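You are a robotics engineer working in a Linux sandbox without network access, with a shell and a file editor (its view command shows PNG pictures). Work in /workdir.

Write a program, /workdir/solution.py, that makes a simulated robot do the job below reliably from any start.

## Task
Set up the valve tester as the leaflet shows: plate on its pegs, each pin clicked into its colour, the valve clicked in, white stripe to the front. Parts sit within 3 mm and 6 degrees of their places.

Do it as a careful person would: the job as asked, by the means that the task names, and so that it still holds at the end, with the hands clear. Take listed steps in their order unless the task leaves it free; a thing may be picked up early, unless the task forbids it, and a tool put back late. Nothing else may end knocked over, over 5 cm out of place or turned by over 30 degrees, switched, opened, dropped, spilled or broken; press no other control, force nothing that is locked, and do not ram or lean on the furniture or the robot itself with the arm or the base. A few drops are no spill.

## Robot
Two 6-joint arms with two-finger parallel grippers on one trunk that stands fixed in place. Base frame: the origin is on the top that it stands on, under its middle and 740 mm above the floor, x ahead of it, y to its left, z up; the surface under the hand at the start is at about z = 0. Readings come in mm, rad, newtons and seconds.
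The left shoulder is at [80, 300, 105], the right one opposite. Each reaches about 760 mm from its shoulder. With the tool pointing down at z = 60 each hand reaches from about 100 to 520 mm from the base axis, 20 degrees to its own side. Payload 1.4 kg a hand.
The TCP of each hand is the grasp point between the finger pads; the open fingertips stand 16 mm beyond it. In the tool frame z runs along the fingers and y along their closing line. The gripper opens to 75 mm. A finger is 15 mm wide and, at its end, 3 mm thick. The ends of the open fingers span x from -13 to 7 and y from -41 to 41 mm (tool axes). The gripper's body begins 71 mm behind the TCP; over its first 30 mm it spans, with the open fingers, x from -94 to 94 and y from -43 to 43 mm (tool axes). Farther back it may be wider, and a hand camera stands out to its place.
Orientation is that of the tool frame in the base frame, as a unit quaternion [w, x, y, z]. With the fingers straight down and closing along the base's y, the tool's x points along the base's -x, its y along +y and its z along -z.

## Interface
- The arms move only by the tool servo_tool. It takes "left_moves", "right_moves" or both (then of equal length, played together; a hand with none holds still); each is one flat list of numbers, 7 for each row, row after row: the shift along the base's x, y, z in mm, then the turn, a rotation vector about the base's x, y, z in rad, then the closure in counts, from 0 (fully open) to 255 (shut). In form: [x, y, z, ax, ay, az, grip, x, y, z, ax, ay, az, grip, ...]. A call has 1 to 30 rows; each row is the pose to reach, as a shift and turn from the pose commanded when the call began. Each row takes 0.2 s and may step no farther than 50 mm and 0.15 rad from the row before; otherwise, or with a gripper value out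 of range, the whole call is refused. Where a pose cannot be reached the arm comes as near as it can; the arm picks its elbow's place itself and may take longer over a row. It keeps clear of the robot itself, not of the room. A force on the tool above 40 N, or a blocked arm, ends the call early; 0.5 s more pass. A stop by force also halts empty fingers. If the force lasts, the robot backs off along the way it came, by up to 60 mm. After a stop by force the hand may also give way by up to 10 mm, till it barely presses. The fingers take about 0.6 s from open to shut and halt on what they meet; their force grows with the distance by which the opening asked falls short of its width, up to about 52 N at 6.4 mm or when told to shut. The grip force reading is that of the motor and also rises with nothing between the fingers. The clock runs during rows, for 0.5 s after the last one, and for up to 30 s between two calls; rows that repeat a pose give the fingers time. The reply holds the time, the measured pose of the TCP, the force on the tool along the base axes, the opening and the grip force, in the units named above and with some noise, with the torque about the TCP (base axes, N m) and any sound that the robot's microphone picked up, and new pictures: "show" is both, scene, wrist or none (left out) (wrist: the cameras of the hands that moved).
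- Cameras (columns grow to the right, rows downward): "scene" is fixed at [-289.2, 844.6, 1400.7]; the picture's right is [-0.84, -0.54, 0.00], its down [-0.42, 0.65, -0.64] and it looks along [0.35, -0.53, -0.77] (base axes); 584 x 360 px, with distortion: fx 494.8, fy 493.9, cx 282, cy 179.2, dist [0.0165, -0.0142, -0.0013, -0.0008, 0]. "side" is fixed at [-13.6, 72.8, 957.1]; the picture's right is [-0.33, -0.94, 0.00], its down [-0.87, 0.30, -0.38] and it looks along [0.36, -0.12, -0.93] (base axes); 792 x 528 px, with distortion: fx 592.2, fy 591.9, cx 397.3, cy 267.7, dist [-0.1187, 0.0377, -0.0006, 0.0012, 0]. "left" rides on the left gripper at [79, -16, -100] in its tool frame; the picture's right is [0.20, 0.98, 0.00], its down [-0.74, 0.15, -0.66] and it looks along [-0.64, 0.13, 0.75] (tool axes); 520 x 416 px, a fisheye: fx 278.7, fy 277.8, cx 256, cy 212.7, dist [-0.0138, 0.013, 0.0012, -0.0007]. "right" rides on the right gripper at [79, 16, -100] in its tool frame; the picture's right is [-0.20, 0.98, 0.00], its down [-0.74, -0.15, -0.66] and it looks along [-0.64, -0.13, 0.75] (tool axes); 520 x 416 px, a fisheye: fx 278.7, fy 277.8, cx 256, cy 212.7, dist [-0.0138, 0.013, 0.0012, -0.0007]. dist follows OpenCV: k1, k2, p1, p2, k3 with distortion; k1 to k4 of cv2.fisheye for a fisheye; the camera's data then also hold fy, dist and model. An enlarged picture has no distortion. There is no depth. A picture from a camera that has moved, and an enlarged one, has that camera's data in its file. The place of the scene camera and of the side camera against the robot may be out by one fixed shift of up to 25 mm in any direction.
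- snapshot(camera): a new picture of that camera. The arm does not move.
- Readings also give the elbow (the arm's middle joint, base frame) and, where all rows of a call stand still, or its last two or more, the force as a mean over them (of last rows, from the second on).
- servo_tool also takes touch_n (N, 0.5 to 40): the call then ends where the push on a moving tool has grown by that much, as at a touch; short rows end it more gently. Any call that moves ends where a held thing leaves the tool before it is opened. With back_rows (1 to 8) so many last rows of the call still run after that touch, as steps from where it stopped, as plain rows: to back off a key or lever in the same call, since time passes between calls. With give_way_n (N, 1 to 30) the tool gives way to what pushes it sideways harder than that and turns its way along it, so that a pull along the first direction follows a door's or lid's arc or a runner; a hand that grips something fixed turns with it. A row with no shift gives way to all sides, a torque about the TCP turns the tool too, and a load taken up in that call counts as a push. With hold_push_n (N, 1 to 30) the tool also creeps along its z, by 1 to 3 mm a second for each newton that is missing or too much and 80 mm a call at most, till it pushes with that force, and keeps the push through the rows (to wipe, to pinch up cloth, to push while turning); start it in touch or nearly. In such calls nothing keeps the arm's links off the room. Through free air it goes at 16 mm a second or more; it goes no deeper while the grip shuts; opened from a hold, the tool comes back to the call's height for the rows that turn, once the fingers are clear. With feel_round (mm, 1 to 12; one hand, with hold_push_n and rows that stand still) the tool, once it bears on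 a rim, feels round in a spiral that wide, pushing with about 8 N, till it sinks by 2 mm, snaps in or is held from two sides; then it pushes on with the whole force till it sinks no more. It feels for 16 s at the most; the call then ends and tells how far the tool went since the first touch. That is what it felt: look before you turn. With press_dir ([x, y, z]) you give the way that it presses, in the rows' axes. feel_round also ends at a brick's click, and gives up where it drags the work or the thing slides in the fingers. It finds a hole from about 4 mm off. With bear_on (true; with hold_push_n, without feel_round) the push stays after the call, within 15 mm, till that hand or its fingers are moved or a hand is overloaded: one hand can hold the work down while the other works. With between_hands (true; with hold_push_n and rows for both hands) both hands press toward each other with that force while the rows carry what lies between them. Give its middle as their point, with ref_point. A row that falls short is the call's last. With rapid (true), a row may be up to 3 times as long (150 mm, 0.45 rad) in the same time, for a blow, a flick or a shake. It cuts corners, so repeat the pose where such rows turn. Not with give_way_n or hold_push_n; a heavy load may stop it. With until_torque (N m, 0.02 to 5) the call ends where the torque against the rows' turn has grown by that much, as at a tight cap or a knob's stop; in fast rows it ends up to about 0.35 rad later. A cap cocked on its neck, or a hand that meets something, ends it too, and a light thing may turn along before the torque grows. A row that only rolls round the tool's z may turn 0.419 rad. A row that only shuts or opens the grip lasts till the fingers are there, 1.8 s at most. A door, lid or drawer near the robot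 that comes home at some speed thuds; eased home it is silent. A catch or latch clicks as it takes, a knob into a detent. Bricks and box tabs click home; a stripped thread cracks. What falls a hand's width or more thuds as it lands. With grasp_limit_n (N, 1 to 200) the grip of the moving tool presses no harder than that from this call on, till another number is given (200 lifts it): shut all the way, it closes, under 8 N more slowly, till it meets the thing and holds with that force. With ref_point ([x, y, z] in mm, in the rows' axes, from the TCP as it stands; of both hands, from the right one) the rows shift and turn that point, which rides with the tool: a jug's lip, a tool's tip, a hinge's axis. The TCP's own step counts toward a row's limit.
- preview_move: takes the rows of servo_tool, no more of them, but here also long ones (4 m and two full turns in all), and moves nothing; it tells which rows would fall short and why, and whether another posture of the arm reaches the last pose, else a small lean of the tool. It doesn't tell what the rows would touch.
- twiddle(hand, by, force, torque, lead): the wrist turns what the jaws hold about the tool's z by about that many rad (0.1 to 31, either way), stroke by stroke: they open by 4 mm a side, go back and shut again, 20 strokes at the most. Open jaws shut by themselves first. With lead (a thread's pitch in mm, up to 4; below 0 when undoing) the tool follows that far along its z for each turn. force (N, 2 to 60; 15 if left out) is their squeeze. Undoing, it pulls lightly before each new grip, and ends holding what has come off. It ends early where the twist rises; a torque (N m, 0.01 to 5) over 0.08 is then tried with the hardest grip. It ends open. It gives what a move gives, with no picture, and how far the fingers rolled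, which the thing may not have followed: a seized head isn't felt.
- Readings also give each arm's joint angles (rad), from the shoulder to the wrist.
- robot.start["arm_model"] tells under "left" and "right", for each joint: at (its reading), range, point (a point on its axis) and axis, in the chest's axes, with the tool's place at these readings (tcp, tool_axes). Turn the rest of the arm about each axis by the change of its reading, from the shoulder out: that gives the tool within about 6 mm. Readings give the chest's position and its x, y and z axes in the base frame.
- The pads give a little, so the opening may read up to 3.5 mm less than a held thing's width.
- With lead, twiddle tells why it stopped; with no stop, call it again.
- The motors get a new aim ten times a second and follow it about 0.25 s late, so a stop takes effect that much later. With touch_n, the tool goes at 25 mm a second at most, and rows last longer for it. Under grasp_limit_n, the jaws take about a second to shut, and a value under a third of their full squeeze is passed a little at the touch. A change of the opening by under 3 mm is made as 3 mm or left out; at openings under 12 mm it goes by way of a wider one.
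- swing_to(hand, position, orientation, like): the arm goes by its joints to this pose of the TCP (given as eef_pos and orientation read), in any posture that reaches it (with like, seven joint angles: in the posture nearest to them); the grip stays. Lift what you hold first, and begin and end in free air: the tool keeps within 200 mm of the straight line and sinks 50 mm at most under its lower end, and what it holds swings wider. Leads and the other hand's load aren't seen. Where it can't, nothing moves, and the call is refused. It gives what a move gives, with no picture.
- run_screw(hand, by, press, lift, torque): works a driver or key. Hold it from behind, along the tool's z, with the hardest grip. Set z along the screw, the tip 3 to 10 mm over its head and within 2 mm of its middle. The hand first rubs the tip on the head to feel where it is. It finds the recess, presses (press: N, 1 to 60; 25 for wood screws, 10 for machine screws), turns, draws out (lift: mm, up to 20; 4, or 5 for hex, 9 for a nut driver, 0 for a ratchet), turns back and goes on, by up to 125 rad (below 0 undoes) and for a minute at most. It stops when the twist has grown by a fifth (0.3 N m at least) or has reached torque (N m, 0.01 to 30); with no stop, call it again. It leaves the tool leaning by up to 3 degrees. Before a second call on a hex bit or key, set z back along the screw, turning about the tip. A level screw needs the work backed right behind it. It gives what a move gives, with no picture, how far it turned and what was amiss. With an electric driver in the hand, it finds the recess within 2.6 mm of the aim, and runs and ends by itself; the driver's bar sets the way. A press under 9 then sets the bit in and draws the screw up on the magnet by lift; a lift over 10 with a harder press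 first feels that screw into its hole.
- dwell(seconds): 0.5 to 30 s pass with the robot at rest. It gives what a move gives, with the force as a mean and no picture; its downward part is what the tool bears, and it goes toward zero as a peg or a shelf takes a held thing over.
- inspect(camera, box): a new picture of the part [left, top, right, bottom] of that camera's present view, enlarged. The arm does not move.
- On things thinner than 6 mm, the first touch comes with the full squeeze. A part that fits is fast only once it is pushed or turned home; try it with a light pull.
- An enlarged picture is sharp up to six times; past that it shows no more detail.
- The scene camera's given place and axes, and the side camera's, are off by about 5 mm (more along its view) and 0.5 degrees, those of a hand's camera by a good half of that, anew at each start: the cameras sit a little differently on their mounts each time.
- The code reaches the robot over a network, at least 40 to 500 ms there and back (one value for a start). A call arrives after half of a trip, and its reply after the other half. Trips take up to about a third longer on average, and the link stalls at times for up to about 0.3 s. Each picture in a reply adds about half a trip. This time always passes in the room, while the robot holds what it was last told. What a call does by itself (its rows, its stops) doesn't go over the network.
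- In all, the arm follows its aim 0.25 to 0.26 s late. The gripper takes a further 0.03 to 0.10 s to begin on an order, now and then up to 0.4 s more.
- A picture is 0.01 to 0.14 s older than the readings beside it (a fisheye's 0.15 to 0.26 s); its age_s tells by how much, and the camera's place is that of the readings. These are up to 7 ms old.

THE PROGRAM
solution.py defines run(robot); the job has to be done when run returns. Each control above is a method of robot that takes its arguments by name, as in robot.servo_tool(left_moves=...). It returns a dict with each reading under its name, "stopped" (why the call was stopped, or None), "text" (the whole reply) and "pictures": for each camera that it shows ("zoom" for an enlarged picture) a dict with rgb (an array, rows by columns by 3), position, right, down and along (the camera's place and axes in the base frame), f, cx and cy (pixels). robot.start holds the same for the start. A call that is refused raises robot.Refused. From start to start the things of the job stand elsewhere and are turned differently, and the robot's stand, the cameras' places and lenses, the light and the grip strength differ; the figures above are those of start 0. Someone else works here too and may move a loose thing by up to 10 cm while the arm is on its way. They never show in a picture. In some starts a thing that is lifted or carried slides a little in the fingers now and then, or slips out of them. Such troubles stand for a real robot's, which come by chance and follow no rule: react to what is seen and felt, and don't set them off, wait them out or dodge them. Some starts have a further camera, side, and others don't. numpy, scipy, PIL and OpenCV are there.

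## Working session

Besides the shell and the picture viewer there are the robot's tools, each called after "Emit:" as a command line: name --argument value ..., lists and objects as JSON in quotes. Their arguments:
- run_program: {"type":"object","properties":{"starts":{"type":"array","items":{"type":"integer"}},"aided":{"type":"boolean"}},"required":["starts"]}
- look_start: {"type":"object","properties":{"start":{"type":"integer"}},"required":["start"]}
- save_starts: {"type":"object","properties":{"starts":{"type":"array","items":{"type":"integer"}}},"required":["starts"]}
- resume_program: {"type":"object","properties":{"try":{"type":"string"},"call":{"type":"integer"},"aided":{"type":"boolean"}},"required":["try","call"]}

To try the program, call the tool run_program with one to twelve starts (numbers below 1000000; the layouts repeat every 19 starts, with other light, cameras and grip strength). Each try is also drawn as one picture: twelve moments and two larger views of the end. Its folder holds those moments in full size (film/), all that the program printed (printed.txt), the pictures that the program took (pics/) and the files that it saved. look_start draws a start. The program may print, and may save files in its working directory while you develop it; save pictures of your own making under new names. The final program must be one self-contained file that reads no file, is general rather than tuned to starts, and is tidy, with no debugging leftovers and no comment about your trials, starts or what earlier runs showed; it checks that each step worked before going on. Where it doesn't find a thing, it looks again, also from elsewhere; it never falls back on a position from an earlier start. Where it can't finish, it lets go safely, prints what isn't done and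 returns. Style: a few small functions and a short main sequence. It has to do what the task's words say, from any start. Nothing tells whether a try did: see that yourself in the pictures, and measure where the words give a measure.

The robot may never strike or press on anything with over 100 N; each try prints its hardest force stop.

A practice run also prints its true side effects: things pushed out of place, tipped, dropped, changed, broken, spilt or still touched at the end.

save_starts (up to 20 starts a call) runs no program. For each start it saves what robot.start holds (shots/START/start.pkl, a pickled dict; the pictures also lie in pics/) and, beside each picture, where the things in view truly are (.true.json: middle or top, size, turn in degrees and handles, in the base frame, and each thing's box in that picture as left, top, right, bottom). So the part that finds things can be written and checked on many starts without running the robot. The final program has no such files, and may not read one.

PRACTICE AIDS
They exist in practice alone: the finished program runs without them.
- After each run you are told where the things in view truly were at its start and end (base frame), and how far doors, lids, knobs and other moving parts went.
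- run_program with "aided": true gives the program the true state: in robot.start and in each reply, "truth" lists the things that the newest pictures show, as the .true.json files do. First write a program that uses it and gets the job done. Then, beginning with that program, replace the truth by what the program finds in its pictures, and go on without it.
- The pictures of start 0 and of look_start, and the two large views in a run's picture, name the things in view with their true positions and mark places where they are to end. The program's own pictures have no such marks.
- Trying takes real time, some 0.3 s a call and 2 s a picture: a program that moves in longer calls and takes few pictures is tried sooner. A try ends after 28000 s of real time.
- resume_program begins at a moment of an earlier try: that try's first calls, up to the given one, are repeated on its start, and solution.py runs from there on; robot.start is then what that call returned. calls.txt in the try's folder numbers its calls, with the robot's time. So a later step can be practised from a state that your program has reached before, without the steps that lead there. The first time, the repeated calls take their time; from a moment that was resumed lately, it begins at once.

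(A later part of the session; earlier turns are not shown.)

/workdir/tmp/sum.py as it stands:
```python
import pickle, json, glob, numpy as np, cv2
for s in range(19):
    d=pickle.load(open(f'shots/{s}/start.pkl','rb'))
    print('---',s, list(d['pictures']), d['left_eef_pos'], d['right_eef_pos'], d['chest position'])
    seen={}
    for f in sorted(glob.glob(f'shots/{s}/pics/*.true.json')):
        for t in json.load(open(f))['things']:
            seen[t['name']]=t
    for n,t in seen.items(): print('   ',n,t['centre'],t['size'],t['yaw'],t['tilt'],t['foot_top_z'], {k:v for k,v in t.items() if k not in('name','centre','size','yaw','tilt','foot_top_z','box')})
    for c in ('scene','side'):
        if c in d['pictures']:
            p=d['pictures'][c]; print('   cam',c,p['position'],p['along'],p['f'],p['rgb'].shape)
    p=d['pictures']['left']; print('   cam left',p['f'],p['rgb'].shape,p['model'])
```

```bash
cd /workdir && cat src/30_arm.py src/40_kit.py src/50_tester.py
```

```text
# ---------------------------------------------------------------- arms

UPPER_ARM, FOREARM, WRIST_LINK, ELBOW_CRANK = 264.0, 252.2, 74.2, 0.240
WRIST_TO_TCP = rot(Y, np.pi) @ pose((44.6, 0, 165.8))
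JOINT_LIMITS = np.array([[-2.58, -1.53, 0.5, -1.53, -1.53, -2.05], [2.58, 2.05, 3.05, 1.53, 1.53, 2.05]])
ERROR_SIZES = np.r_[0.02, 0.015, 0.015, 0.05, 0.05, 0.03, 4, 4, 4, 0.006, 0.006, 0.006, 2, 2, 1]
STIFFNESS = np.array([80, 80, 80, 10, 10, 10])      # N m / rad
FINGER_TIP, FINGER_HALF = 16, 6
HAND_SOLIDS = [prism(-30, 16, half=(28, 44), at=(-22, 0)), prism(-130, -30, half=(98, 46), at=(3, 0)),
               prism(-330, -130, 45, at=(-45, 0))]


class Arm:
    """One arm with its camera. Its poses are true ones: the readings less the errors found so far."""
    latest = None

    def __init__(self, robot, side):
        self.robot, self.side = robot, side
        self.base = np.array(robot.start["chest position"]) + robot.start["arm_model"][side]["point"][0] * (X + Y)
        self.errors = np.zeros(15)      # joint zeros, camera shift and turn, base shift
        self.shift = np.zeros(3)        # what is left of them at the place where the hand is at work
        self.snapped = False
        self.lens = robot.start["pictures"][side]
        self.grip, self.load, self.held = 0, None, None     # closure, the part held, its pose in the tool
        Arm.latest = robot.start
        self.given_mount = inv(self.reading()) @ camera_pose(self.lens)
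        self.park = hand_pose((300, self.base[1], 250), 0, 30 * DEG)

    def forward(self, q):
        swing, shoulder, elbow, wrist, lean, roll = np.moveaxis(q, -1, 0)
        fore, tilt = shoulder + elbow - ELBOW_CRANK, np.pi - shoulder - elbow - wrist
        out = 20 + UPPER_ARM * np.sin(shoulder) + FOREARM * np.sin(fore) + WRIST_LINK * np.sin(tilt)
        up = UPPER_ARM * np.cos(shoulder) + FOREARM * np.cos(fore) - WRIST_LINK * np.cos(tilt)
        return (pose(self.base) @ rot(Z, swing) @ pose(np.stack([out, 0 * up, up], -1))
                @ rot(Y, -tilt) @ rot(X, lean) @ rot(Z, roll) @ WRIST_TO_TCP)

    def joints(self, T):
        wrist = pose(-self.base) @ T @ inv(WRIST_TO_TCP)
        swing = heading_of(place(wrist))
        wrist = rot(Z, -swing) @ wrist
        tilt = np.arctan2(-wrist[..., 0, 2], wrist[..., 2, 2])
        lean = np.arcsin(np.clip(-wrist[..., 1, 2], -1, 1))
        roll = np.arctan2(wrist[..., 1, 0], wrist[..., 1, 1])
        out, up = wrist[..., 0, 3] - 20 - WRIST_LINK * np.sin(tilt), wrist[..., 2, 3] + WRIST_LINK * np.cos(tilt)
        bend = np.arccos(np.clip((out**2 + up**2 - UPPER_ARM**2 - FOREARM**2) / (2 * UPPER_ARM * FOREARM), -1, 1))
        shoulder = np.arctan2(out, up) - np.arctan2(FOREARM * np.sin(bend), UPPER_ARM + FOREARM * np.cos(bend))
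        elbow = bend + ELBOW_CRANK
        return np.stack([swing, shoulder, elbow, np.pi - tilt - shoulder - elbow, lean, roll], -1)

    def slack(self, q):
        """What the joints stand off their readings: wrong zeros, and the sag under the arm's weight."""
        upper, hand = np.sin(q[..., 1:2]), np.sin(q[..., 1:4].sum(-1, keepdims=True))
        sag = upper * (0, 1.05, 0, 0, 0, 0) + hand * (0, 1.1, 0, 0.6, 0, 0) + (0, -0.9, 0.8, 0.6, 0, 0)
        return self.errors[:6] + sag * DEG

    def true_pose(self, q):
        return pose(self.errors[12:] + self.shift) @ self.forward(q + self.slack(q))

    def motor_angles(self, T):
        q = self.joints(pose(-self.errors[12:] - self.shift) @ T)
        return q - self.slack(q - self.slack(q))

    def margin(self, T):
        """How far the joints stay from their ends."""
        q = self.motor_angles(T)
        return np.minimum(q - JOINT_LIMITS[0], JOINT_LIMITS[1] - q).min(-1)

    def reading(self):
        w, x, y, z = Arm.latest[self.side + "_orientation"]
        return pose(Arm.latest[self.side + "_eef_pos"], Rotation.from_quat([x, y, z, w]).as_rotvec())

    def tool(self):
        return self.true_pose(self.joints(self.reading()))

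    def mount(self):
        return self.given_mount @ pose(self.errors[6:9], self.errors[9:12])

    def width(self):
        return Arm.latest[self.side + "_gripper_width"]

    def balls(self, opening):
        """The hand as balls in the tool frame; they grow away from the fingertips, to leave room there."""
        fingers = [(x, side * (opening / 2 + face * (3 + 0.15 * back)), FINGER_TIP - back, 0.03 * back)
                   for back in (0, 4, 8, 13, 19, 26, 34, 44, 58, 73) for side in (-1, 1) for face in (0, 1)
                   for x in np.linspace(FINGER_HALF, -FINGER_HALF - 1.2 * back, 3 + int(back**0.5))]
        body = [(x, y, -77, 18) for x in (-79, -56, -33, -9) for y in (-30, 0, 30)]
        wrist = [(-45, 0, z, 36) for z in (-110, -140, -170, -200)]
        lens = place(self.given_mount)
        camera = [(*(lens + (8, 0, -12) + corner), 10) for corner in brick((-7, 7), (-7, 7), (-7, 7))]
        stalk = [(x, lens[1] * x / 80, -118, 14) for x in (0, 20, 40, 60)]
        return np.array(fingers + body + wrist + camera + stalk)

    def play(self, steps, **options):
        """Runs rows given as shifts and turns from the present command."""
        moves = [float(v) for step in steps for v in (*step, self.grip)]
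        Arm.latest = self.robot.servo_tool(**{self.side + "_moves": moves}, **options)
        self.snapped |= "snap" in str(Arm.latest.get("heard"))
        if Arm.latest["stopped"]:
            raise Trouble(f"the {self.side} arm stopped: {Arm.latest['stopped']}")

    def follow(self, path):
        for first in range(0, len(path), 30):
            self.play(change(self.reading(), self.forward(self.motor_angles(path[first:first + 30]))))

    def line(self, goal, pace=20):
        """Straight to the goal, so many mm a row."""
        start = self.tool()
        step = change(start, goal)
        rows = int(max(length(step[:3]) / pace, length(step[3:]) / 0.08)) + 1
        self.follow(changed(start, np.minimum(np.arange(1, rows + 2) / rows, 1)[:, None] * step))

    def arc(self, q0, q1):
        """The poses on the way between two postures when all joints turn evenly."""
        far = length(change(self.true_pose(q0), self.true_pose(q1)) / (28, 28, 28, 0.11, 0.11, 0.11))
        rows = int(max(far, abs(q1 - q0).max() / 0.07)) + 1
        return self.true_pose(np.linspace(q0, q1, rows + 1)[1:])

    def lower(self, goal):
        """Comes down to a pose in ever shorter steps, as the joints stick and slip; tells whether it got there."""
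        lead = 0
        while (height := change(goal, self.tool())[2]) > 1.2:
            if lead > 18:
                self.play([(0, 0, lead - 3, 0, 0, 0)] * 2)
                return False
            stage = raised(goal, min(0.3 * height - 1, height - 2.5))
            self.line(stage, 3 + height / 8)
            lead += change(stage, self.tool())[2]
        return True

    def hop(self, goal):
        """Goes up and comes down anew, which frees the joints and so takes the tool over the goal."""
        self.follow(raised(goal, np.array([8, 14, 14, 11, 8, 6, 4, 4])))

    def settle(self, goal, within=1.5):
        for tries_left in (2, 1, 0):
            if not self.lower(goal):
                raise Trouble(f"something blocks the {self.side} hand")
            miss = change(self.tool(), goal)
            if tries_left and (length(miss[:2]) > within or miss[2] > 2 or length(miss[3:]) > 2 * DEG):
                self.hop(goal)
            else:
                return

    def push(self, forces):
        """Pushes the load straight down, harder and harder, till it snaps in; then takes the push off.

        Each joint is set off by what it will give under the force, so that nothing pushes sideways.
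        """
        q = self.joints(self.reading())
        levers = change(self.forward(q) @ self.held, self.forward(q + np.eye(6) / 1000) @ self.held)[:, 2]

        def build_up(old, new, rows):
            poses = self.forward(q - np.outer(np.linspace(old, new, rows + 1), levers / STIFFNESS))
            self.play(change(poses[0], poses[np.r_[1:rows + 1, rows]]))
        force = 0
        for harder in forces:
            if not self.snapped and Arm.latest[self.side + "_ft_force"][2] < 29:
                build_up(force, harder, 2 + (harder - force) // 3)
                force = harder
        build_up(force, 0, 2 + force // 6)

    def set_opening(self, width, **options):
        self.grip = int(np.clip(round(255 * (1 - width / 75)), 0, 255))
        self.play(np.zeros((3, 6)), **options)

    def look(self, point, radius):
        """An enlarged picture of what lies within the radius of a point."""
        local = apply(inv(self.tool() @ self.mount()), point)
        f, (rows, columns) = self.lens["f"], self.lens["rgb"].shape[:2]
        middle = (self.lens["cx"], self.lens["cy"]) + unit(local[:2]) * np.arctan2(length(local[:2]), local[2]) * f
        half = np.clip(f * np.arctan2(radius, length(local)), 30, 150)
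        middle = np.clip(middle, half, (columns - half, rows - half))
        box = [int(v) for v in (*(middle - half), *(middle + half))]
        picture = self.robot.inspect(camera=self.side, box=box)["pictures"]["zoom"]
        q = self.joints(camera_pose(picture) @ inv(self.given_mount))
        view = View(picture, self.true_pose(q) @ self.mount())
        view.joints, view.tool = q, self.true_pose(q)
        return view

    def watching(self, point, heading, elevation, distance, above):
        """The tool pose from which the camera sees a point at such an angle above the fingertips."""
        lens = place(self.mount())
        tool = hand_pose(point, heading, np.pi / 2 - elevation - np.arctan2(lens[0], -lens[2]) + above)
        sight = (rot(Z, heading) @ rot(Y, elevation))[..., :3, 0]
        return pose(-sight * np.expand_dims(distance, -1) - tool[..., :3, :3] @ lens) @ tool


# ---------------------------------------------------------------- the kit
# The tester's frame lies on the middle of its jack block, x to the back, y to the left.

BOARD, PANEL, BLOCK_TOP = 11, 79, 95
PLATE_THICK, CUP_HEIGHT, HOLDER_HEIGHT = 3, 20, 16
JACKS = brick((-26, 0, 26), (-65, -39, -13, 13, 39, 65), (0,))
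PEGS, SOCKET_AT = ((30, -85), (30, 85)), (88, -78)
SLOTS = {"blue": (-26, 39), "red": (26, 65), "yellow": (-26, -65), "green": (26, -39), "black": (-26, -13)}
DISCS = {colour: (lathe([(9.5, PLATE_THICK)], at), PAINTS[colour]) for colour, at in SLOTS.items()}
HOLES = {colour: (lathe([(2.6, PLATE_THICK)], at), None) for colour, at in SLOTS.items()}
SOCKET = [(lathe([(17, -16), (17, -2), (16, -1)], SOCKET_AT), None), (lathe([(4.2, -1)], SOCKET_AT), dark)]
SOCKET += [(lathe([(1.55, -1)], SOCKET_AT + 8.77 * np.array([np.cos(a), np.sin(a)])), dark)
           for a in np.arange(22.5, 360, 45) * DEG]
CUP = [(lathe([(8, -20), (8, 0)]), pale), (lathe([(2.6, 0)]), None)]
TESTER_SOLIDS = [prism(-84, -13, half=(90, 125), at=(35, 0)), prism(-16, 0, half=(42, 95)),
                 prism(-16, -1, 17, at=SOCKET_AT), *(prism(0, 10, 3, at=at) for at in PEGS)]
LEAFLET_SOLID = prism(-95, 180, half=(100, 230), at=(290, 0))
HEADINGS = np.arange(0, 360, 15) * DEG
UPRIGHT, LYING = (3, 3, 1.5, 0, 0, 0), (1.5, 4, 4, 0.2, 0, 0)


def lying(point, heading):
    """The pose of a part on its side: its z is level, its x points down."""
    return pose(point) @ rot(Z, heading) @ rot(Y, np.pi / 2)


def pinch(point, heading, tilt, below):
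    """The tool pose that takes a point between the fingers, their lowest corner so far below it."""
    depth = (below - FINGER_HALF * abs(np.sin(tilt))) / np.cos(tilt)
    return hand_pose(point, heading, tilt) @ pose(np.multiply.outer(depth - FINGER_TIP, Z))


def grips_from_above(height, below, tilts, best_tilt):
    """Grips of an upright round part, in its frame, and how well each is liked."""
    heading, tilt = every(HEADINGS, tilts)
    return pinch(height * Z, heading, tilt * DEG, below), -abs(tilt - best_tilt) / 30


class Part:
    pose = target = origin = None


class Plate(Part):
    name, goal, spins, depth = "plate", pose(), [0], 10
    thickness, opening, squeeze, pushes, height, seat = 16, 34, 200, [3], 19, 0
    shape = [(brick((-42, 42), (-95, 95), (PLATE_THICK,)), None), *DISCS.values(), *HOLES.values(),
             *((lathe([(3.4, PLATE_THICK)], at), None) for at in PEGS)]
    landmark = [(lathe([(4.25, 0)], at[:2]), None) for at in JACKS] + SOCKET
    solids = [prism(0, PLATE_THICK, half=(42, 95)), prism(0, 19, 8)]
    balls = brick(np.linspace(-42, 42, 7), np.linspace(-95, 95, 14), (1.5,), (1.5,))
    middle, size, elevation, least = 0, 105, 40, 0.45
    in_hand = (3, 3, 2, 0.04, 0.04, 0.04)

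    def guesses(self, views, area):
        seen = {colour: spots(views, PAINTS[colour], area + PLATE_THICK * Z, 9) for colour in ("red", "green", "blue")}
        for one, other in combinations(seen, 2):
            span = np.subtract(SLOTS[other], SLOTS[one])
            for a, b in product(seen[one], seen[other]):
                if abs(length((b - a)[:2]) - length(span)) < 10:
                    yield pose(a, Z * (heading_of(b - a) - heading_of(span))) @ pose(-np.r_[SLOTS[one], PLATE_THICK])

    def spread(self, T):
        return 4, 4, 3, 0.02, 0.02, 0.04

    def shown(self, T):
        return self.shape

    def grips(self, T):
        return grips_from_above(14, 9, (0, 10, 20, 30), 20)

    def resting(self, points, headings):
        return pose(points + BOARD * Z) @ rot(Z, headings)


class Pin(Part):
    spins, depth = HEADINGS, 19
    thickness, opening, squeeze, pushes, height, seat = 12, 21, 200, range(12, 45, 5), 24, 7
    solids = [prism(0, 24, 6), prism(-19, 0, 2)]
    balls = np.array([(0, 0, z, 6 if z > 0 else 2) for z in (-17, -11, -5, 5, 12, 19)])
    middle, size, elevation, least = 0, 30, 25, 0.25
    in_hand = (2, 2, 2, 0.05, 0.05, 0)

    def __init__(self, colour):
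        self.name, self.paint, self.goal = colour + " pin", PAINTS[colour], pose((*SLOTS[colour], PLATE_THICK))
        self.shape = [(lathe([(6, 0), (6, 22), (5, 24)]), self.paint), (lathe([(2, 0), (2, -17), (0.6, -19)]), brass)]
        self.landmark = [DISCS[colour], HOLES[colour]]

    def guesses(self, views, area):
        for point in spots(views, self.paint, area + (CUP_HEIGHT + 12) * Z, 7):
            yield pose(point - 12 * Z)
        for point, heading in product(spots(views, self.paint, area + 6 * Z, 7), HEADINGS[::2]):
            yield lying(point, heading) @ pose(-12 * Z)

    def spread(self, T):
        return UPRIGHT if T[2, 2] > 0.7 else LYING

    def shown(self, T):
        if T[2, 2] < 0.7:
            return self.shape
        return self.shape[:1] + (CUP[:1] if T[2, 3] < PANEL else [])

    def grips(self, T):
        if T[2, 2] > 0.7:
            return grips_from_above(12, 9, (15, 25, 35, 45), 25)
        along, heading, tilt = every((-13, -8, 9, 13, 17, 21, 24), (0, np.pi), (-33, -15, 0, 15, 30))
        grips = inv(lying((0, 0, 0), 0)) @ pinch(np.outer(along, X), heading, tilt * DEG, 5)
        return grips, -abs(along - 9) / 20 - abs(tilt) / 100

    def resting(self, points, headings):
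        return lying(points + (BOARD + 6) * Z, headings)


class Valve(Part):
    name, goal, spins, depth = "valve", pose((*SOCKET_AT, -1)), [0], 15
    thickness, opening, squeeze, pushes, height, seat = 27, 55, 200, range(12, 45, 5), 75, 7
    shape = [(lathe([(15.7, 0), (15.7, 20)]), PAINTS["red"]),
             (lathe([(14, 22), (20.3, 52), (20.3, 60), (13.5, 75)]), None),
             (lathe([(13.1 * np.cos(a), 84 + 10.5 * np.sin(a)) for a in np.linspace(0, 1.5, 6)]), dark),
             (brick((-16.2,), (-1.7, 1.7), (0, 19)), pale)]
    landmark = SOCKET
    solids = [prism(-16, 20, 17), prism(20, 94, 21)]
    balls = np.array([(0, 0, z, r) for z, r in ((-11, 4), (-4, 10), (10, 17), (30, 18), (55, 21), (80, 15))])
    middle, size, elevation, least = 25, 60, 22, 0.35
    in_hand = (3, 3, 3, 0.04, 0.04, 0.06)

    def guesses(self, views, area):
        for point in spots(views, PAINTS["red"], area + (HOLDER_HEIGHT + 10) * Z, 16, 2):
            yield self.by_stripe(views, fit(self.shape[:-1], views, pose(point - 10 * Z), (5, 5, 2, 0.04, 0.04, 0), 9)[0])

    def by_stripe(self, views, T):
        """The pose turned so that the stripe is where the views show white, or else where they cannot see."""
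        turned, white = T @ rot(Z, np.arange(360) * DEG), 0
        for view in views:
            facing = ramp(-unit(apply(inv(turned), place(view.camera))[:, :2])[:, 0], 0.3, 0.6)
            white = white + facing * (pale(view.colours(apply(turned, brick((-16,), (0,), (6, 10, 14))))).mean(1) - 0.4)
        return turned[gaussian_filter(white, 4, mode="wrap").argmax()]

    def spread(self, T):
        return 3, 3, 2, 0.04, 0.04, 0.08

    def shown(self, T):
        return self.shape

    def grips(self, T):
        return grips_from_above(83, 8, (20, 30, 40), 30)

    def resting(self, points, headings):
        return pose(points + BOARD * Z) @ rot(Z, headings)


# ---------------------------------------------------------------- the tester and the arms' errors

def jack_spots(view):
    """Middles of the bright brass rings on a dark ground."""
    light = view.rgb[..., :2].mean(2)
    ground = cv2.medianBlur(light.astype(np.uint8), 21).astype(np.float32)
    rise = np.clip((light - ground) / (0.6 * ground + 25), 0, 1)
    brass = (rise > 0.5) & (view.rgb[..., 2] < 0.85 * view.rgb[..., 0]) & (ground < 140)
    found = []
    for border in cv2.findContours(brass.astype(np.uint8), cv2.RETR_EXTERNAL, cv2.CHAIN_APPROX_NONE)[0]:
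        hull = cv2.convexHull(border)
        if 15 < cv2.contourArea(hull) < 3000:
            disc = cv2.fillConvexPoly(np.zeros_like(light), hull, 1)
            m = cv2.moments(np.maximum(cv2.dilate(disc, None) * rise, cv2.erode(disc, None)))
            found.append((m["m10"] / m["m00"], m["m01"] / m["m00"]))
    return np.array(found).reshape(-1, 2)


def match_jacks(points):
    """For each jack the index of its point, or -1; the points lie roughly as seen from above."""
    best, grid = np.full(len(JACKS), -1), JACKS[:, :2].copy()
    for middle in points:
        for a, b in permutations(points[abs(length(points - middle) - 26) < 8], 2):
            axes = np.array([a - middle, b - middle]) / 26
            if np.linalg.det(axes) < 0.6 or axes[1, 1] < 0.3:
                continue
            guess = middle + (grid - (0, 13)) @ axes
            for tolerance in (6, 4, 2):
                misses = length(guess[:, None] - points)
                hit = misses.min(1) < tolerance
                warp = cv2.findHomography(grid[hit], points[misses.argmin(1)[hit]])[0] if hit.sum() > 8 else None
                if warp is None:
                    break
                guess = cv2.perspectiveTransform(grid[None], warp)[0]
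            else:
                if hit.sum() > (best >= 0).sum():
                    best = np.where(hit, misses.argmin(1), -1)
    return best


def find_jacks(view):
    """The tester's pose as this view has it and how many jacks bear that out; None and 0 without any."""
    pixels = jack_spots(view)
    points = view.on_level(pixels, BLOCK_TOP)[:, :2]
    index = match_jacks(points)
    seen = index >= 0
    if not seen.any():
        return None, 0
    (cos, _, x), (sin, _, y) = cv2.estimateAffinePartial2D(JACKS[seen, :2], points[index[seen]], method=cv2.LMEDS)[0]
    guess = pose((x, y, BLOCK_TOP), Z * np.arctan2(sin, cos))
    best = least_squares(lambda s: (view.project(apply(changed(guess, s), JACKS[seen])) - pixels[index[seen]]).ravel(),
                         np.zeros(6), x_scale=(1, 1, 1, 0.01, 0.01, 0.01), loss="soft_l1", f_scale=0.2)
    return changed(guess, best.x), (length(best.fun.reshape(-1, 2)) < 1).sum()


def calibrate(sightings, tester):
    """Finds the errors that make each arm's sightings (joints, tester in the camera) agree; returns the tester."""
    def take(values):
        for arm, errors in zip(sightings, values[3:].reshape(len(sightings), -1)):
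            arm.errors = errors * ERROR_SIZES
        return pose((*values[:2], BLOCK_TOP), Z * values[2])

    def misfit(values):
        T = take(values)
        misses = [change(T, arm.true_pose(np.array(q)) @ arm.mount() @ np.array(seen))
                  for arm, (q, seen) in ((arm, zip(*pairs)) for arm, pairs in sightings.items())]
        return np.r_[(np.vstack(misses) / (0.8, 0.8, 0.8, 0.003, 0.003, 0.003)).ravel(), values[3:]]

    start = np.r_[tester[:2, 3], heading_of(tester[:, 0]), np.ravel([arm.errors / ERROR_SIZES for arm in sightings])]
    return take(least_squares(misfit, start, loss="soft_l1", f_scale=2).x)
```

```bash
cd /workdir && cat src/60_bench.py src/70_plan.py
```

```text
# ---------------------------------------------------------------- the bench: what stands where, and moving about it

JACK_VIEWS = ((0, 42, 300, 18), (-45, 45, 230, 20), (-25, 50, 210, 25), (0, 25, 250, 22), (20, 50, 220, 28),
              (40, 40, 240, 22))     # heading and elevation (degrees), distance, angle above the fingertips
REGIONS = ((30, 250), (10, -240), (20, 0), (-110, 130), (-110, -130), (30, 400), (30, -400))


class Bench:
    def __init__(self, robot):
        self.arms = Arm(robot, "left"), Arm(robot, "right")
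        self.parts = [Plate(), *(Pin(colour) for colour in SLOTS), Valve()]
        self.tester, self.cups, self.done = None, [], []

    def other(self, arm):
        return self.arms[arm is self.arms[0]]

    def nearest_arms(self, point):
        return sorted(self.arms, key=lambda arm: length(point - arm.base))

    def solids(self, arm, leave_out=None):
        """All that this arm's hand has to keep clear of."""
        solids = [prism(0, 170, 60, at=one.base[:2]) for one in self.arms] + [prism(0, 900, 60)]
        if self.tester is not None:
            solids += placed(self.tester, TESTER_SOLIDS + [LEAFLET_SOLID])
        solids += [prism(0, BOARD + CUP_HEIGHT, 8, at=cup[:2]) for cup in self.cups]
        for part in self.parts:
            if part.pose is not None and part is not leave_out and part is not arm.load:
                solids += placed(part.pose, part.solids)
        return solids + placed(self.other(arm).tool(), HAND_SOLIDS)

    def area(self, middle, reach):
        """A table of points on whatever is uppermost round a place: tester, board or table."""
        x, y = np.meshgrid(*np.add.outer(apply(inv(self.tester), middle)[:2], np.arange(-reach, reach, 2.0)))
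        block_top = BLOCK_TOP + PLATE_THICK * (self.parts[0] in self.done)
        z = np.select([(abs(x) < 42) & (abs(y) < 95), (abs(x - 35) < 90) & (abs(y) < 125),
                       (abs(x - 32) < 140) & (abs(y) < 370)], [block_top, PANEL, BOARD])
        return apply(self.tester, np.stack([x, y, z - BLOCK_TOP], -1))

    def go(self, arm, goal):
        """Swings the arm to a pose, lifting it at the shoulder as far as the way needs."""
        balls = arm.balls(arm.width())
        if arm.load:
            balls = np.r_[balls, np.c_[apply(arm.held, arm.load.balls[:, :3]), arm.load.balls[:, 3]]]
        solids = self.solids(arm) + [prism(-50, BOARD, 2000)]
        q0, q1 = arm.motor_angles(arm.tool()), arm.motor_angles(goal)
        wanted = min(20, clearance(np.array([arm.tool(), goal]), balls, solids).min() - 3)
        ways = []
        for lifts in sorted(product((0, 0.1, 0.2, 0.35, 0.55), repeat=2), key=sum):
            postures = [q0, *(q - lift * np.eye(6)[1] for q, lift in zip((q0, q1), lifts) if lift), q1]
            path = np.vstack([arm.arc(a, b) for a, b in zip(postures, postures[1:])] + [[goal]])
            from_ends = np.minimum(length(place(path) - place(goal)), length(place(path) - place(arm.tool())))
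            room = clearance(path, balls, solids)
            ways.append(((room - np.minimum(wanted + 0.25 * from_ends, 20)).min(), room.min(), path))
            if ways[-1][0] > 0:
                break
        _, room, path = max(ways, key=lambda way: way[0])
        if room < min(wanted, 0) - 3:
            raise Trouble(f"no free way for the {arm.side} arm")
        arm.follow(path)

    def find_tester(self):
        """Looks at the jacks from many sides with both hands, and calibrates the arms on them."""
        for arm in self.arms:
            arm.line(raised(arm.tool(), 25))
            self.go(arm, arm.park)
        sightings, guesses = {}, [np.array((x, y, BLOCK_TOP)) for x in (300, 380, 230) for y in (0, -110, 110)]
        for arm in self.arms:
            while self.tester is None:
                if not guesses:
                    raise Trouble("the tester is not to be seen")
                self.tester = self.sight_jacks(arm, guesses.pop(0), JACK_VIEWS[0], 170)[1]
            for manner in JACK_VIEWS:
                view, seen = self.sight_jacks(arm, place(self.tester), manner, 105)
                if seen is not None:
                    sightings.setdefault(arm, []).append((view.joints, inv(view.camera) @ seen))
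                    self.tester = calibrate(sightings, self.tester)
            self.go(arm, arm.park)
            if len(sightings.get(arm, [])) < 3:
                raise Trouble(f"the {arm.side} camera does not make out the jacks")

    def sight_jacks(self, arm, point, manner, radius):
        heading, elevation, distance, above = np.array(manner) * (-np.sign(arm.base[1]) * DEG, DEG, 1, DEG)
        station = arm.watching(point, heading_of(point - arm.base) + heading, elevation, distance, above)
        if arm.margin(station) > 0.04:
            self.go(arm, station)
            for _ in range(2):
                view = arm.look(point, radius)
                seen, count = find_jacks(view)
                if count >= 16:
                    return view, seen
                if count:
                    point, radius = place(seen), 120
        return None, None

    def watch(self, arm, point, elevation, distance, across=(), leave_out=None):
        """Takes the camera to where it has a free view of a point, crossing the lines from other cameras."""
        heading, tilt, far, above = every(HEADINGS, (-12, -6, 0, 8), (0.9, 1, 1.15), (16, 24, 32))
        poses = arm.watching(point, heading, (elevation + tilt) * DEG, distance * far, above * DEG)
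        solids = self.solids(arm) + [prism(-50, BOARD, 2000)]
        liking = -abs(tilt) / 25 - 2 * abs(far - 1) - abs(above - 24) / 60
        for eye in across:
            liking = liking + 2.5 * np.minimum(abs(np.sin(heading - heading_of(point - eye))), 0.9)
        liking = liking + ramp(arm.margin(poses), 0, 0.3) - length(place(poses) - place(arm.tool())) / 500
        liking = liking + 2 * in_sight(place(poses @ arm.mount()), point, self.solids(arm, leave_out)[:-len(HAND_SOLIDS)])
        for index in np.argsort(-liking):
            if arm.margin(poses[index]) > 0.06 and clearance(poses[index], arm.balls(75), solids) > 20:
                self.go(arm, poses[index])
                return arm.set_opening(75) if arm.grip else None
        raise Trouble(f"the {arm.side} camera has nowhere to look from")

    def two_views(self, point, radius, elevation, distance, leave_out=None):
        arm, views = self.nearest_arms(point)[0], []
        self.park(self.other(arm))
        for _ in range(2):
            self.watch(arm, point, elevation, distance, [place(v.camera) for v in views], leave_out)
            views.append(arm.look(point, radius))
        return views

    def park(self, arm):
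        if length(place(arm.tool()) - place(arm.park)) > 30:
            self.go(arm, arm.park)

    def survey(self, region):
        """Notes the loose parts and the cups that are to be seen in a region."""
        middle = self.area(apply(self.tester, (*region, 0)), 2)[1, 1]
        views, area = self.two_views(middle, 180, 58, 310), self.area(middle, 150)
        if abs(region[1]) > 125:
            area = np.where(area[..., 2:] < PANEL - 1, area, np.nan)
        for part in self.parts:
            if part not in self.done:
                found = best_fit(part, views, part.guesses(views, area), 9)
                if found is not None:
                    part.pose = found
                    if isinstance(part, Pin) and found[2, 2] > 0.7 and found[2, 3] < PANEL:
                        self.note_cup(place(found))
        for point in spots(views, pale, area + CUP_HEIGHT * Z, 9, 12):
            cup, score = fit(CUP, views, pose(point), UPRIGHT, 7)
            if score > 0.4 and point[2] < PANEL:
                self.note_cup(place(cup))

    def note_cup(self, point):
        self.cups = [cup for cup in self.cups if length(cup - point) > 14] + [point]

    def study(self, part):
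        """Looks closely where a part was last seen; tells whether it is there."""
        middle = apply(part.pose, (0, 0, part.middle))
        views = self.two_views(middle, part.size + 12, part.elevation + 25, 150 + 2 * part.size, part)
        part.pose = best_fit(part, views, [part.pose, *part.guesses(views, self.area(middle, part.size + 10))], 6)
        return part.pose is not None

    def find(self, part):
        """Finds a part, searching outwards from where it was last seen."""
        last = apply(inv(self.tester), place(part.pose))[:2] if part.pose is not None else (30, 0)
        part.pose = None
        for region in 2 * sorted(REGIONS, key=lambda region: length(np.subtract(region, last))):
            self.survey(region)
            if part.pose is not None and self.study(part):
                return
        raise Trouble(f"the {part.name} is not to be seen")


def in_sight(eyes, point, solids):
    """Whether the lines from the eyes to just above a point are free."""
    lines = point + 6 * Z + (eyes - point - 6 * Z)[..., None, :] * np.linspace(0.04, 0.8, 30)[:, None]
    return gaps(lines, solids).min(-1) > 3


def best_fit(part, views, guesses, reach):
    fits = [fit(part.shown(T), views, T, part.spread(T), reach) for T in guesses]
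    T, score = max(fits, key=lambda one: one[1], default=(None, 0))
    return T if score > part.least else None


# ---------------------------------------------------------------- choosing grips

LIFT = 30


def comfort(arm, poses, opening, solids):
    """How well the hand can come down to each pose, from 0 to 3; minus infinity where it cannot."""
    flat, balls = poses.reshape(-1, 4, 4), arm.balls(opening)
    margin = np.minimum(arm.margin(flat), arm.margin(raised(flat, LIFT)))
    room = np.where(margin > 0.07, 6.0, 0)
    room[room > 0] *= (apply(flat[room > 0], balls[:, :3])[..., 2] - balls[:, 3]).min(-1) > place(flat[room > 0])[:, 2].clip(0, BOARD) - 1
    for height in (0, 8, 18, LIFT):
        room[room > 1] = np.minimum(room[room > 1], clearance(raised(flat[room > 1], height), balls, solids))
    return np.where(room > 1, room / 3 + ramp(margin, 0, 0.35), -np.inf).reshape(poses.shape[:-2])


def homing(bench, arm, part, grips):
    """The part's possible goal poses, and for each grip how well each can be reached and watched."""
    goals, solids = bench.tester @ part.goal @ rot(Z, part.spins), bench.solids(arm, part)[:-len(HAND_SOLIDS)]
    tools = goals @ grips[:, None]
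    ease = comfort(arm, tools, part.opening, solids)
    possible = np.isfinite(ease)
    eyes = place(raised(tools[possible], part.depth) @ arm.mount())
    ease[possible] += np.where(in_sight(eyes, place(goals[0]), solids), 0, -np.inf)
    return goals, ease


def plan(bench, part):
    """The arm, its grip, and a place to lay the part down first if no grip serves for the goal as well."""
    grips, liking = part.grips(part.pose)
    choices = []
    for arm in bench.nearest_arms(place(part.pose)):
        picks = liking + comfort(arm, part.pose @ grips, part.opening, bench.solids(arm, part)[:-len(HAND_SOLIDS)])
        homes = homing(bench, arm, part, grips)[1].max(1)
        if np.isfinite(picks + homes).any():
            return arm, grips[np.argmax(picks + homes)], None
        choices.append((arm, picks, homes))
    for arm, picks, homes in choices:
        usable = np.flatnonzero(np.isfinite(picks))
        if len(usable):
            for rest in resting_places(bench, arm, part, grips[np.isfinite(homes)]):
                solids = bench.solids(arm, part)[:-len(HAND_SOLIDS)]
                both = 2 * picks[usable] + comfort(arm, rest @ grips[usable], part.opening, solids)
                if np.isfinite(both).any():
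                    return arm, grips[usable[both.argmax()]], rest
    raise Trouble(f"no grip reaches the {part.name}")


def resting_places(bench, arm, part, next_grips):
    """Free places on the board, first those where the part can best be taken by one of the next grips."""
    solids = bench.solids(arm, part)[:-len(HAND_SOLIDS)]
    x, y, heading = every(np.arange(-80, 150, 25), np.sign(arm.base[1]) * np.arange(160, 350, 25), HEADINGS)
    rests = part.resting(apply(bench.tester, np.c_[x, y, 0 * x]) * (1, 1, 0), heading)
    on_board = abs(apply(inv(bench.tester) @ rests, part.balls[:, :3])[..., :2] - (32, 0)) < (128, 358)
    rests = rests[on_board.all((1, 2)) & (clearance(rests, part.balls, solids) > 14)]
    liking = -length(place(rests) - place(part.pose)) / 200
    if len(next_grips):
        liking += comfort(arm, rests[:, None] @ next_grips, part.opening + 10, solids).max(1).clip(-5)
    return rests[np.argsort(-liking)]
```

```bash
cd /workdir && cat src/80_skills.py src/90_main.py dev/harness.py dev/tools.py dev/sum.py
```

```text
# ---------------------------------------------------------------- handling

def pick(bench, arm, part, grip):
    """Comes down on a part, looking again on the way, grips it and lifts it."""
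    bench.park(bench.other(arm))
    bench.go(arm, raised(part.pose @ grip, LIFT + 8))
    arm.set_opening(part.opening, grasp_limit_n=part.squeeze)
    for height in (LIFT - 4, 12):
        arm.settle(raised(part.pose @ grip, height), 1.5)
        view = arm.look(apply(part.pose, (0, 0, part.middle)), part.size + 5)
        seen, score = fit(part.shown(part.pose), [view], part.pose, np.multiply(part.spread(part.pose), 0.5))
        if score < 0.25:
            raise Trouble(f"the {part.name} has moved")
        part.pose = seen
    arm.settle(part.pose @ grip, 1.5)
    arm.set_opening(0)
    arm.load, arm.held, part.origin = part, inv(arm.tool()) @ part.pose, part.pose
    check_hold(arm)
    arm.line(raised(arm.tool(), LIFT + 8), 6)
    check_hold(arm)


def check_hold(arm):
    if arm.width() < 1.5:
        part, arm.load = arm.load, None
        raise Trouble(f"the {part.name} is not between the fingers")


def let_go(arm):
    part, arm.load = arm.load, None
    part.pose = arm.tool() @ arm.held
    arm.set_opening(arm.width() + part.opening - part.thickness + 2)
    arm.line(raised(arm.tool(), LIFT + 8), 6)


def lay_down(bench, arm, rest):
    tool = rest @ inv(arm.held)
    bench.go(arm, raised(tool, LIFT))
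    check_hold(arm)
    arm.lower(raised(tool, -2))
    let_go(arm)


def look_at_goal(bench, arm, part):
    """A view of the part and its place; the landmarks there put the arm's pose right, across the view."""
    low, high = place(part.target), apply(part.pose, (0, 0, part.height))
    view = arm.look((low + high) / 2, max(part.size, length(high - low) / 2 + 10))
    shift = place(bench.tester) - place(fit(part.landmark, [view], bench.tester, (2.5, 2.5, 2.5, 0, 0, 0), 8)[0])
    sight = unit(low - place(view.camera))
    shift -= sight * (shift @ sight)
    arm.shift, view.camera = arm.shift + shift, pose(shift) @ view.camera
    return view


def measure(bench, arm, part):
    """Sees with both cameras where the held part is; returns its shift and turn from its goal."""
    check_hold(arm)
    part.pose = arm.tool() @ arm.held
    views = [look_at_goal(bench, one, part) for one in (arm, bench.other(arm))]
    part.pose, score = fit(part.shape, views, arm.tool() @ arm.held, part.in_hand, 6)
    arm.held = inv(arm.tool()) @ part.pose
    return change(part.target, part.pose)


def line_up(bench, arm, part):
    """Brings the held part to just over its holes."""
    hover = raised(part.target, part.depth + 3)
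    for _ in range(6):
        arm.lower(hover @ inv(arm.held))
        off = measure(bench, arm, part)
        aside = length(off[:2]) + part.size * abs(off[5]) * (len(part.spins) == 1)
        if aside < 1.2 and length(off[3:5]) < 2 * DEG or off[2] < part.depth - 4:
            return
        arm.hop(pose(0.3 * off[:3] * (1, 1, 0)) @ hover @ inv(arm.held))


def insert(bench, arm, part):
    goals, ease = homing(bench, arm, part, inv(arm.held)[None])
    part.target = goals[ease.argmax()]
    bench.go(arm, raised(part.target, part.depth + 24) @ inv(arm.held))
    bench.watch(bench.other(arm), place(part.target), part.elevation, 210 + part.size, [place(arm.tool() @ arm.mount())], part)
    arm.lower(raised(part.target, part.depth + 12) @ inv(arm.held))
    measure(bench, arm, part)
    arm.snapped = False
    for _ in range(5):
        line_up(bench, arm, part)
        if arm.lower(raised(part.target, part.depth - 7) @ inv(arm.held)):
            break
        arm.line(raised(part.target, part.depth + 15) @ inv(arm.held), 4)
    else:
        raise Trouble(f"the {part.name} does not find its way in")
    arm.lower(raised(part.target, part.seat) @ inv(arm.held))
    arm.push(part.pushes)
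    let_go(arm)
    views = [look_at_goal(bench, one, part) for one in bench.arms]
    part.pose = max((fit(part.shown(part.target), views, raised(part.target, height), part.in_hand) for height in (0, 5)),
                    key=lambda one: one[1])[0]
    for one in bench.arms:
        one.shift = np.zeros(3)
    if not arm.snapped and part.pushes[-1] > 10:
        raise Trouble(f"the {part.name} has not clicked in")
    return change(part.target, part.pose)


def clear_hands(bench):
    """Puts back what a hand holds, and draws both hands away."""
    for arm in sorted(bench.arms, key=lambda arm: arm.load is not None):
        arm.shift = np.zeros(3)
        if arm.load:
            arm.line(raised(arm.tool(), LIFT), 6)
            lay_down(bench, arm, arm.load.origin)
        bench.park(arm)


def install(bench, part):
    """Gets a part into its place, beginning anew where a step does not work."""
    for _ in range(6):
        try:
            bench.find(part)
            arm, grip, rest = plan(bench, part)
            pick(bench, arm, part, grip)
            if rest is None:
                return insert(bench, arm, part)
            lay_down(bench, arm, rest)
        except Trouble as trouble:
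            print(f"Trying again: {trouble}.")
            clear_hands(bench)
    raise Trouble(f"the {part.name} will not go into its place")


def run(robot):
    bench = Bench(robot)
    try:
        bench.find_tester()
        bench.survey(REGIONS[1])
        for part in bench.parts:
            install(bench, part)
            bench.done.append(part)
    except Trouble as trouble:
        print(f"Stopped: {trouble}. Not in place:", ", ".join(p.name for p in bench.parts if p not in bench.done))
    clear_hands(bench)

import pickle as _pk, time as _time, traceback as _tb, sys as _sys
np.set_printoptions(precision=1, suppress=True, linewidth=200)
_f = open('out.txt', 'w'); _N = [0, 0]; _S = {}
D6 = np.array([1, 1, 1, 57.3, 57.3, 57.3])
def P(*a):
    print(f"[{_N[0]} {Arm.latest['time']:.0f}s]" if Arm.latest else '', *a, file=_f, flush=True)
def _overlay(v, items):
    im = np.nan_to_num(v.rgb).astype(np.uint8)[..., ::-1].copy()
    for j, (shape, T) in enumerate(items):
        eye = apply(inv(T), v.camera[:3, 3])
        for corners, _ in shape:
            for u in np.clip(v.project(apply(T, outline(corners, eye)[0])), -1000, 2000):
                cv2.circle(im, (int(u[0] * 16), int(u[1] * 16)), 14, [(255, 0, 255), (0, 255, 0)][j % 2], -1, cv2.LINE_AA, 4)
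    return im
def _wrap(owner, name, after=None, before=None):
    get = (lambda: owner[name]) if isinstance(owner, dict) else (lambda: getattr(owner, name))
    try: f = get()
    except (KeyError, AttributeError): return
    def g(*a, **k):
        if before: before(*a, **k)
        t = _time.process_time(); r = f(*a, **k); _S['cpu'] = _time.process_time() - t
        if after: after(r, *a, **k)
        return r
    owner.__setitem__(name, g) if isinstance(owner, dict) else setattr(owner, name, g)
class _Robot:
    def __init__(self, r): self._r, self.start, self.Refused = r, r.start, r.Refused
    def __getattr__(self, name):
        f = getattr(self._r, name)
        def g(**k):
            r = f(**k); _N[0] += 1
            if name == 'servo_tool':
                side = 'left' if 'left_moves' in k else 'right'; m = np.reshape(k[side + '_moves'], (-1, 7))
                opts = {a: b for a, b in k.items() if not a.endswith('moves')}
                extra = {a: b for a, b in r.items() if a not in self.start and b is not None and 'mean force' not in a and 'joints allow' not in a}
                if opts or r['stopped'] or extra or _S.get('loud') or m[-1, 6] != _S.get(side):
                    print(f"   [{_N[0]} {r['time']:.0f}s] {side[0]} n{len(m)}", m[-1, :3], opts or '', 'pos', np.array(r[side + '_eef_pos']), 'F', np.array(r[side + '_ft_force']),
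                          'w', r[side + '_gripper_width'], r['stopped'] or '', extra or '', file=_f, flush=True)
                _S[side] = m[-1, 6]
            return r
        return g
def _looked(v, arm, point, radius):
    _N[1] += 1; v.n = _N[1]; v.side = arm.side; v.width = arm.width(); v.given = v.camera.copy()
    d = dict(v.__dict__); d['rgb'] = cv2.imencode('.png', v.rgb.astype(np.uint8))[1]; _pk.dump(d, open(f'v{v.n:03}.pkl', 'wb'))
def _fitted(r, shape, views, start, spread, reach=5):
    caller = _sys._getframe(2).f_code.co_name
    if caller in ('best_fit', '<listcomp>', 'guesses', 'survey'): return
    _pk.dump(dict(caller=caller, views=[(v.n, v.camera) for v in views], start=start, spread=spread, reach=reach, result=r, part=_S.get('part')), _log); _log.flush()
    if caller == 'look_at_goal': views[0].reg = f'{views[0].side[0]}{views[0].n} {r[1]:.2f} {change(start, r[0])[:3]}'; views[0].lm = shape, start; views[0].lmfit = r[0]; return
    P(f'  fit {caller}', [getattr(v, 'reg', v.n) for v in views], f'{r[1]:.2f}', 'moved', change(start, r[0]) * D6)
    for v in views: cv2.imwrite(f'o{v.n:03}.jpg', _overlay(v, [(shape, r[0])] + ([v.lm] if hasattr(v, 'lm') else [])))
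def _best(r, part, views, guesses, reach):
    if r is not None:
        sc = fit.__wrapped__(part.shown(r), views, r, part.spread(r), 3)[1]
        P(f'  seen {part.name} v{views[0].n} {sc:.2f}', place(r), 'z-axis', (r[:3, 2] * 100).round(), f'hd {np.degrees(heading_of(r[:, 0] if r[2, 2] > .7 else r[:, 2])):.0f}')
        if reach < 9:
            for v in views: cv2.imwrite(f'o{v.n:03}.jpg', _overlay(v, [(part.shown(r), r)]))
def _planned(r, bench, part):
    t = part.pose @ r[1]
    P(f'plan {part.name} {_S["cpu"]:.1f}s', r[0].side, 'tool z', (t[:3, 2] * 100).round(), 'x', (t[:3, 0] * 100).round(), 'grip', place(r[1]), 'rest', None if r[2] is None else place(r[2]))
_log = open('fits.pkl', 'wb'); _G = globals(); _fit = fit
_wrap(Arm, 'push', lambda *a: _S.update(loud=0), lambda *a: _S.update(loud=0)); _wrap(Arm, 'lower', lambda r, a, g: r or P('     blocked at', change(g, a.tool())[:3]))
_wrap(Arm, 'look', _looked); _wrap(_G, 'fit', _fitted); fit.__wrapped__ = _fit; _wrap(_G, 'best_fit', _best); _wrap(_G, 'plan', _planned)
_wrap(_G, 'measure', lambda r, *a, **k: P('     off', r * D6))
_wrap(_G, 'install', None, lambda b, p: (_S.update(part=p.name, bench=b), P('=====', p.name)))
for _n in ('pick', 'insert', 'lay_down', 'let_go', 'line_up', 'press_home', 'recover'): _wrap(_G, _n, None, lambda *a, _n=_n, **k: P('--', _n))
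_wrap(_G, 'insert', lambda r, *a: P('inserted', r * D6 if r is not None else ''))
_wrap(Bench, 'survey', lambda r, b, region: P('survey', region, f'{_S["cpu"]:.1f}s cups', [tuple(c[:2].round().astype(int).tolist()) for c in b.cups]))
_wrap(Bench, 'find_tester', lambda r, b: (P('tester', place(b.tester), np.degrees(heading_of(b.tester[:, 0])).round(1)), _pk.dump(dict(T=b.tester, errors=[a.errors for a in b.arms]), open('cal.pkl', 'wb'))))
def _dump(name):
    b = _S.get('bench')
    if b: _pk.dump(dict(tester=b.tester, cups=b.cups, poses=[p.pose for p in b.parts], targets=[p.target for p in b.parts], done=[b.parts.index(p) for p in b.done], go=_S.get('go'),
                        arms=[dict(errors=a.errors, shift=a.shift, held=a.held, load=a.load and b.parts.index(a.load)) for a in b.arms],
                        latest={k: v for k, v in Arm.latest.items() if k != 'pictures'}), open(f'{name}{_N[0]}.pkl', 'wb'))
_wrap(Bench, 'go', None, lambda b, a, g: _S.update(go=(a.side, g), bench=b)); _wrap(_G, 'plan', None, lambda *a: _dump('plan'))
Trouble.__init__ = lambda self, *a: (Exception.__init__(self, *a), P('TROUBLE', *a), _dump('trouble'))[0]
_install = install
def install(b, p):
    global range
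    n = [0]; _find = b.find
    def find(part):
        n[0] += 1
        if n[0] > 4: raise KeyError
        return _find(part)
    b.find = find
    try: return _install(b, p)
    except KeyError:
        P('GAVE UP', p.name)
        if p.name == 'plate': raise Trouble('plate')
    finally: del b.find
_run = run
def run(robot):
    _pk.dump({k: v for k, v in robot.start.items()}, open('start.pkl', 'wb'))
    try: _run(_Robot(robot))
    except Trouble: pass
    except Exception: P('CRASH', _tb.format_exc())
    P('end; pictures', _N[1], 'cpu', round(_time.process_time()))
import glob,pickle,sys,os
sys.path.insert(0,'/workdir/tmp')
from mont import mont
exec(''.join(open(f).read() for f in sorted(glob.glob('/workdir/src/*.py'))))
np.set_printoptions(precision=2, suppress=True, linewidth=170)
def unpack(d):
    v=View.__new__(View); v.__dict__.update(d); v.rgb=v.rgb.astype(np.float32); return v
def load(f): return unpack(pickle.load(open(f,'rb')))
def ortho(v,T,x0,x1,y0,y1,s,step=10,gain=1):
    u,w=np.meshgrid(np.arange(x0,x1,1/s),np.arange(y0,y1,1/s))
    im=np.nan_to_num(v.colours(apply(T,np.stack([u,w,0*u],-1))))
    im=np.clip(im*gain,0,255).astype(np.uint8)[...,::-1].copy(); o=im.copy()
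    for x in range(int(np.ceil(x0/step))*step,int(x1),step):
        cv2.line(o,(int((x-x0)*s),0),(int((x-x0)*s),9999),(255,255,255),1); cv2.putText(im,str(x),(int((x-x0)*s)+1,10),0,.35,(0,255,255))
    for y in range(int(np.ceil(y0/step))*step,int(y1),step):
        cv2.line(o,(0,int((y-y0)*s)),(9999,int((y-y0)*s)),(255,255,255),1); cv2.putText(im,str(y),(0,int((y-y0)*s)-2),0,.35,(0,255,255))
    return cv2.addWeighted(im,.7,o,.3,0)
def plane(o,a,b):
    T=np.eye(4); T[:3,0]=a; T[:3,1]=b; T[:3,2]=np.cross(a,b); T[:3,3]=o; return T
def runs(pat): return sorted(glob.glob('/workdir/runs/'+pat), key=lambda s:(s.split('/')[-1][:3], int(s.split('start')[-1])))
class Rb: pass
def cal(d):
    c=pickle.load(open(d+'/cal.pkl','rb')); rb=Rb(); rb.start=pickle.load(open(d+'/start.pkl','rb'))
    arms={s:Arm(rb,s) for s in ('left','right')}
    for a,e in zip(arms.values(),c['errors']): a.errors=e
    tr={t['name']:t for t in rb.start['truth']}
    return arms,c,tr
def reload(d,name,arms):
    v=load(f'{d}/{name}.pkl'); a=arms[v.side]; v.tool=a.true_pose(a.joints(v.reading)); v.camera=v.tool@a.mount(); return v
def overlay(v,items,crop=None,gain=1,size=None):
    im=np.clip(np.nan_to_num(v.rgb)*gain,0,255).astype(np.uint8)[...,::-1].copy(); k=1; o=np.zeros(2)
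    if crop is not None:
        c=v.project(np.array(crop[0],float)); r=crop[1]*v.f/np.linalg.norm(v.camera[:3,3]-crop[0]); size=size or 520; k=size/2/r; o=c-r
        im=cv2.warpAffine(im,np.array([[k,0,-o[0]*k],[0,k,-o[1]*k]]),(size,size),flags=cv2.INTER_CUBIC)
    for j,(shape,T) in enumerate(items):
        eye=apply(inv(T),v.camera[:3,3])
        for corners,_ in shape:
            p,out=outline(corners,eye)
            for u in (v.project(apply(T,p))-o)*k: cv2.circle(im,(int(u[0]*16),int(u[1]*16)),16,[(255,0,255),(0,255,0),(255,255,0)][j%3],-1,cv2.LINE_AA,4)
    return im
def true_pose(T,tr,name):
    tc=np.array(tr['card valve tester']['centre']); t=tr[name]
    return T@pose(np.array(t['centre'])-(tc[0]-35,tc[1],BLOCK_TOP),Z*(t['yaw']+90)*DEG)
def tune(build,params,cases,steps,rounds=3):
    """cases: [views,T,spread]; coordinate search on the fit score"""
    params=dict(params)
    def total(p,upd=False):
        s=0
        for c in cases:
            T,sc=fit(build(p,*c[3:]),c[0],c[1],c[2],1.5); s+=sc
            if upd: c[1]=T
        return s/len(cases)
    for r in range(rounds):
        total(params,True)
        for k,st in steps.items():
            ds=np.array([-2,-1,0,1,2])*st/1.6**r
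            sc=np.array([total({**params,k:params[k]+d}) for d in ds]); w=np.exp((sc-sc.max())/(.25*np.ptp(sc)+1e-9)); params[k]=round(float(params[k]+w@ds/w.sum()),2)
        print(params,round(total(params),3),flush=True)
    return params

def state(d,name):
    s=pickle.load(open(f'{d}/{name}.pkl','rb')); rb=Rb(); rb.start=pickle.load(open(d+'/start.pkl','rb')); b=Bench(rb)
    b.tester,b.cups,b.done=s['tester'],s['cups'],[b.parts[i] for i in s['done']]
    for p,T,G in zip(b.parts,s['poses'],s['targets']): p.pose,p.target=T,G
    for a,e in zip(b.arms,s['arms']): a.errors,a.shift,a.held,a.load=e['errors'],e['shift'],e['held'],None if e['load'] is None else b.parts[e['load']]
    Arm.latest=s['latest']; return b,s
def view(d,n):
    v=View.__new__(View); v.__dict__.update(pickle.load(open(f'{d}/v{n:03}.pkl','rb'))); v.rgb=cv2.imdecode(v.rgb,1).astype(np.float32); return v
def fits(d):
    f=open(d+'/fits.pkl','rb'); out=[]
    while True:
        try: out.append(pickle.load(f))
        except EOFError: return out
import sys,glob,re
for d in sorted(glob.glob('/workdir/runs/'+sys.argv[1]+'*'),key=lambda s:int(s.split('start')[-1])):
    n=int(d.split('start')[-1]); s=f'{n}(L{n%19}):'
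    try: L=open(d+'/out.txt').read().split('\n')
    except FileNotFoundError: print(s,'none'); continue
    for l in L:
        c=re.match(r'\s*\[(\d+)',l); c=c.group(1) if c else ''
        if '=====' in l: s+=' |'+l.split('===== ')[1][:3]
        elif '-- lay_down' in l: s+=' lay'
        elif 'TROUBLE' in l: s+=f' !{c}:'+l.split('TROUBLE ')[1].replace('the ','')[:42]
        elif 'GAVE UP' in l or 'CRASH' in l: s+=' '+l.split('] ')[1][:7]
        elif 'heard' in l and 'snap' not in l: s+=f' <{c}:'+l.split("'heard': ")[1][:-1]+'>'
        elif 'inserted' in l: s+=' ok'
        elif 'blocked at' in l and float(l.split()[-1].strip('[]') or l.split()[-2])>4.5: s+=' b'
        elif 'end;' in l: s+=' '+l.replace('end; pictures','pics')
    print(s)
```

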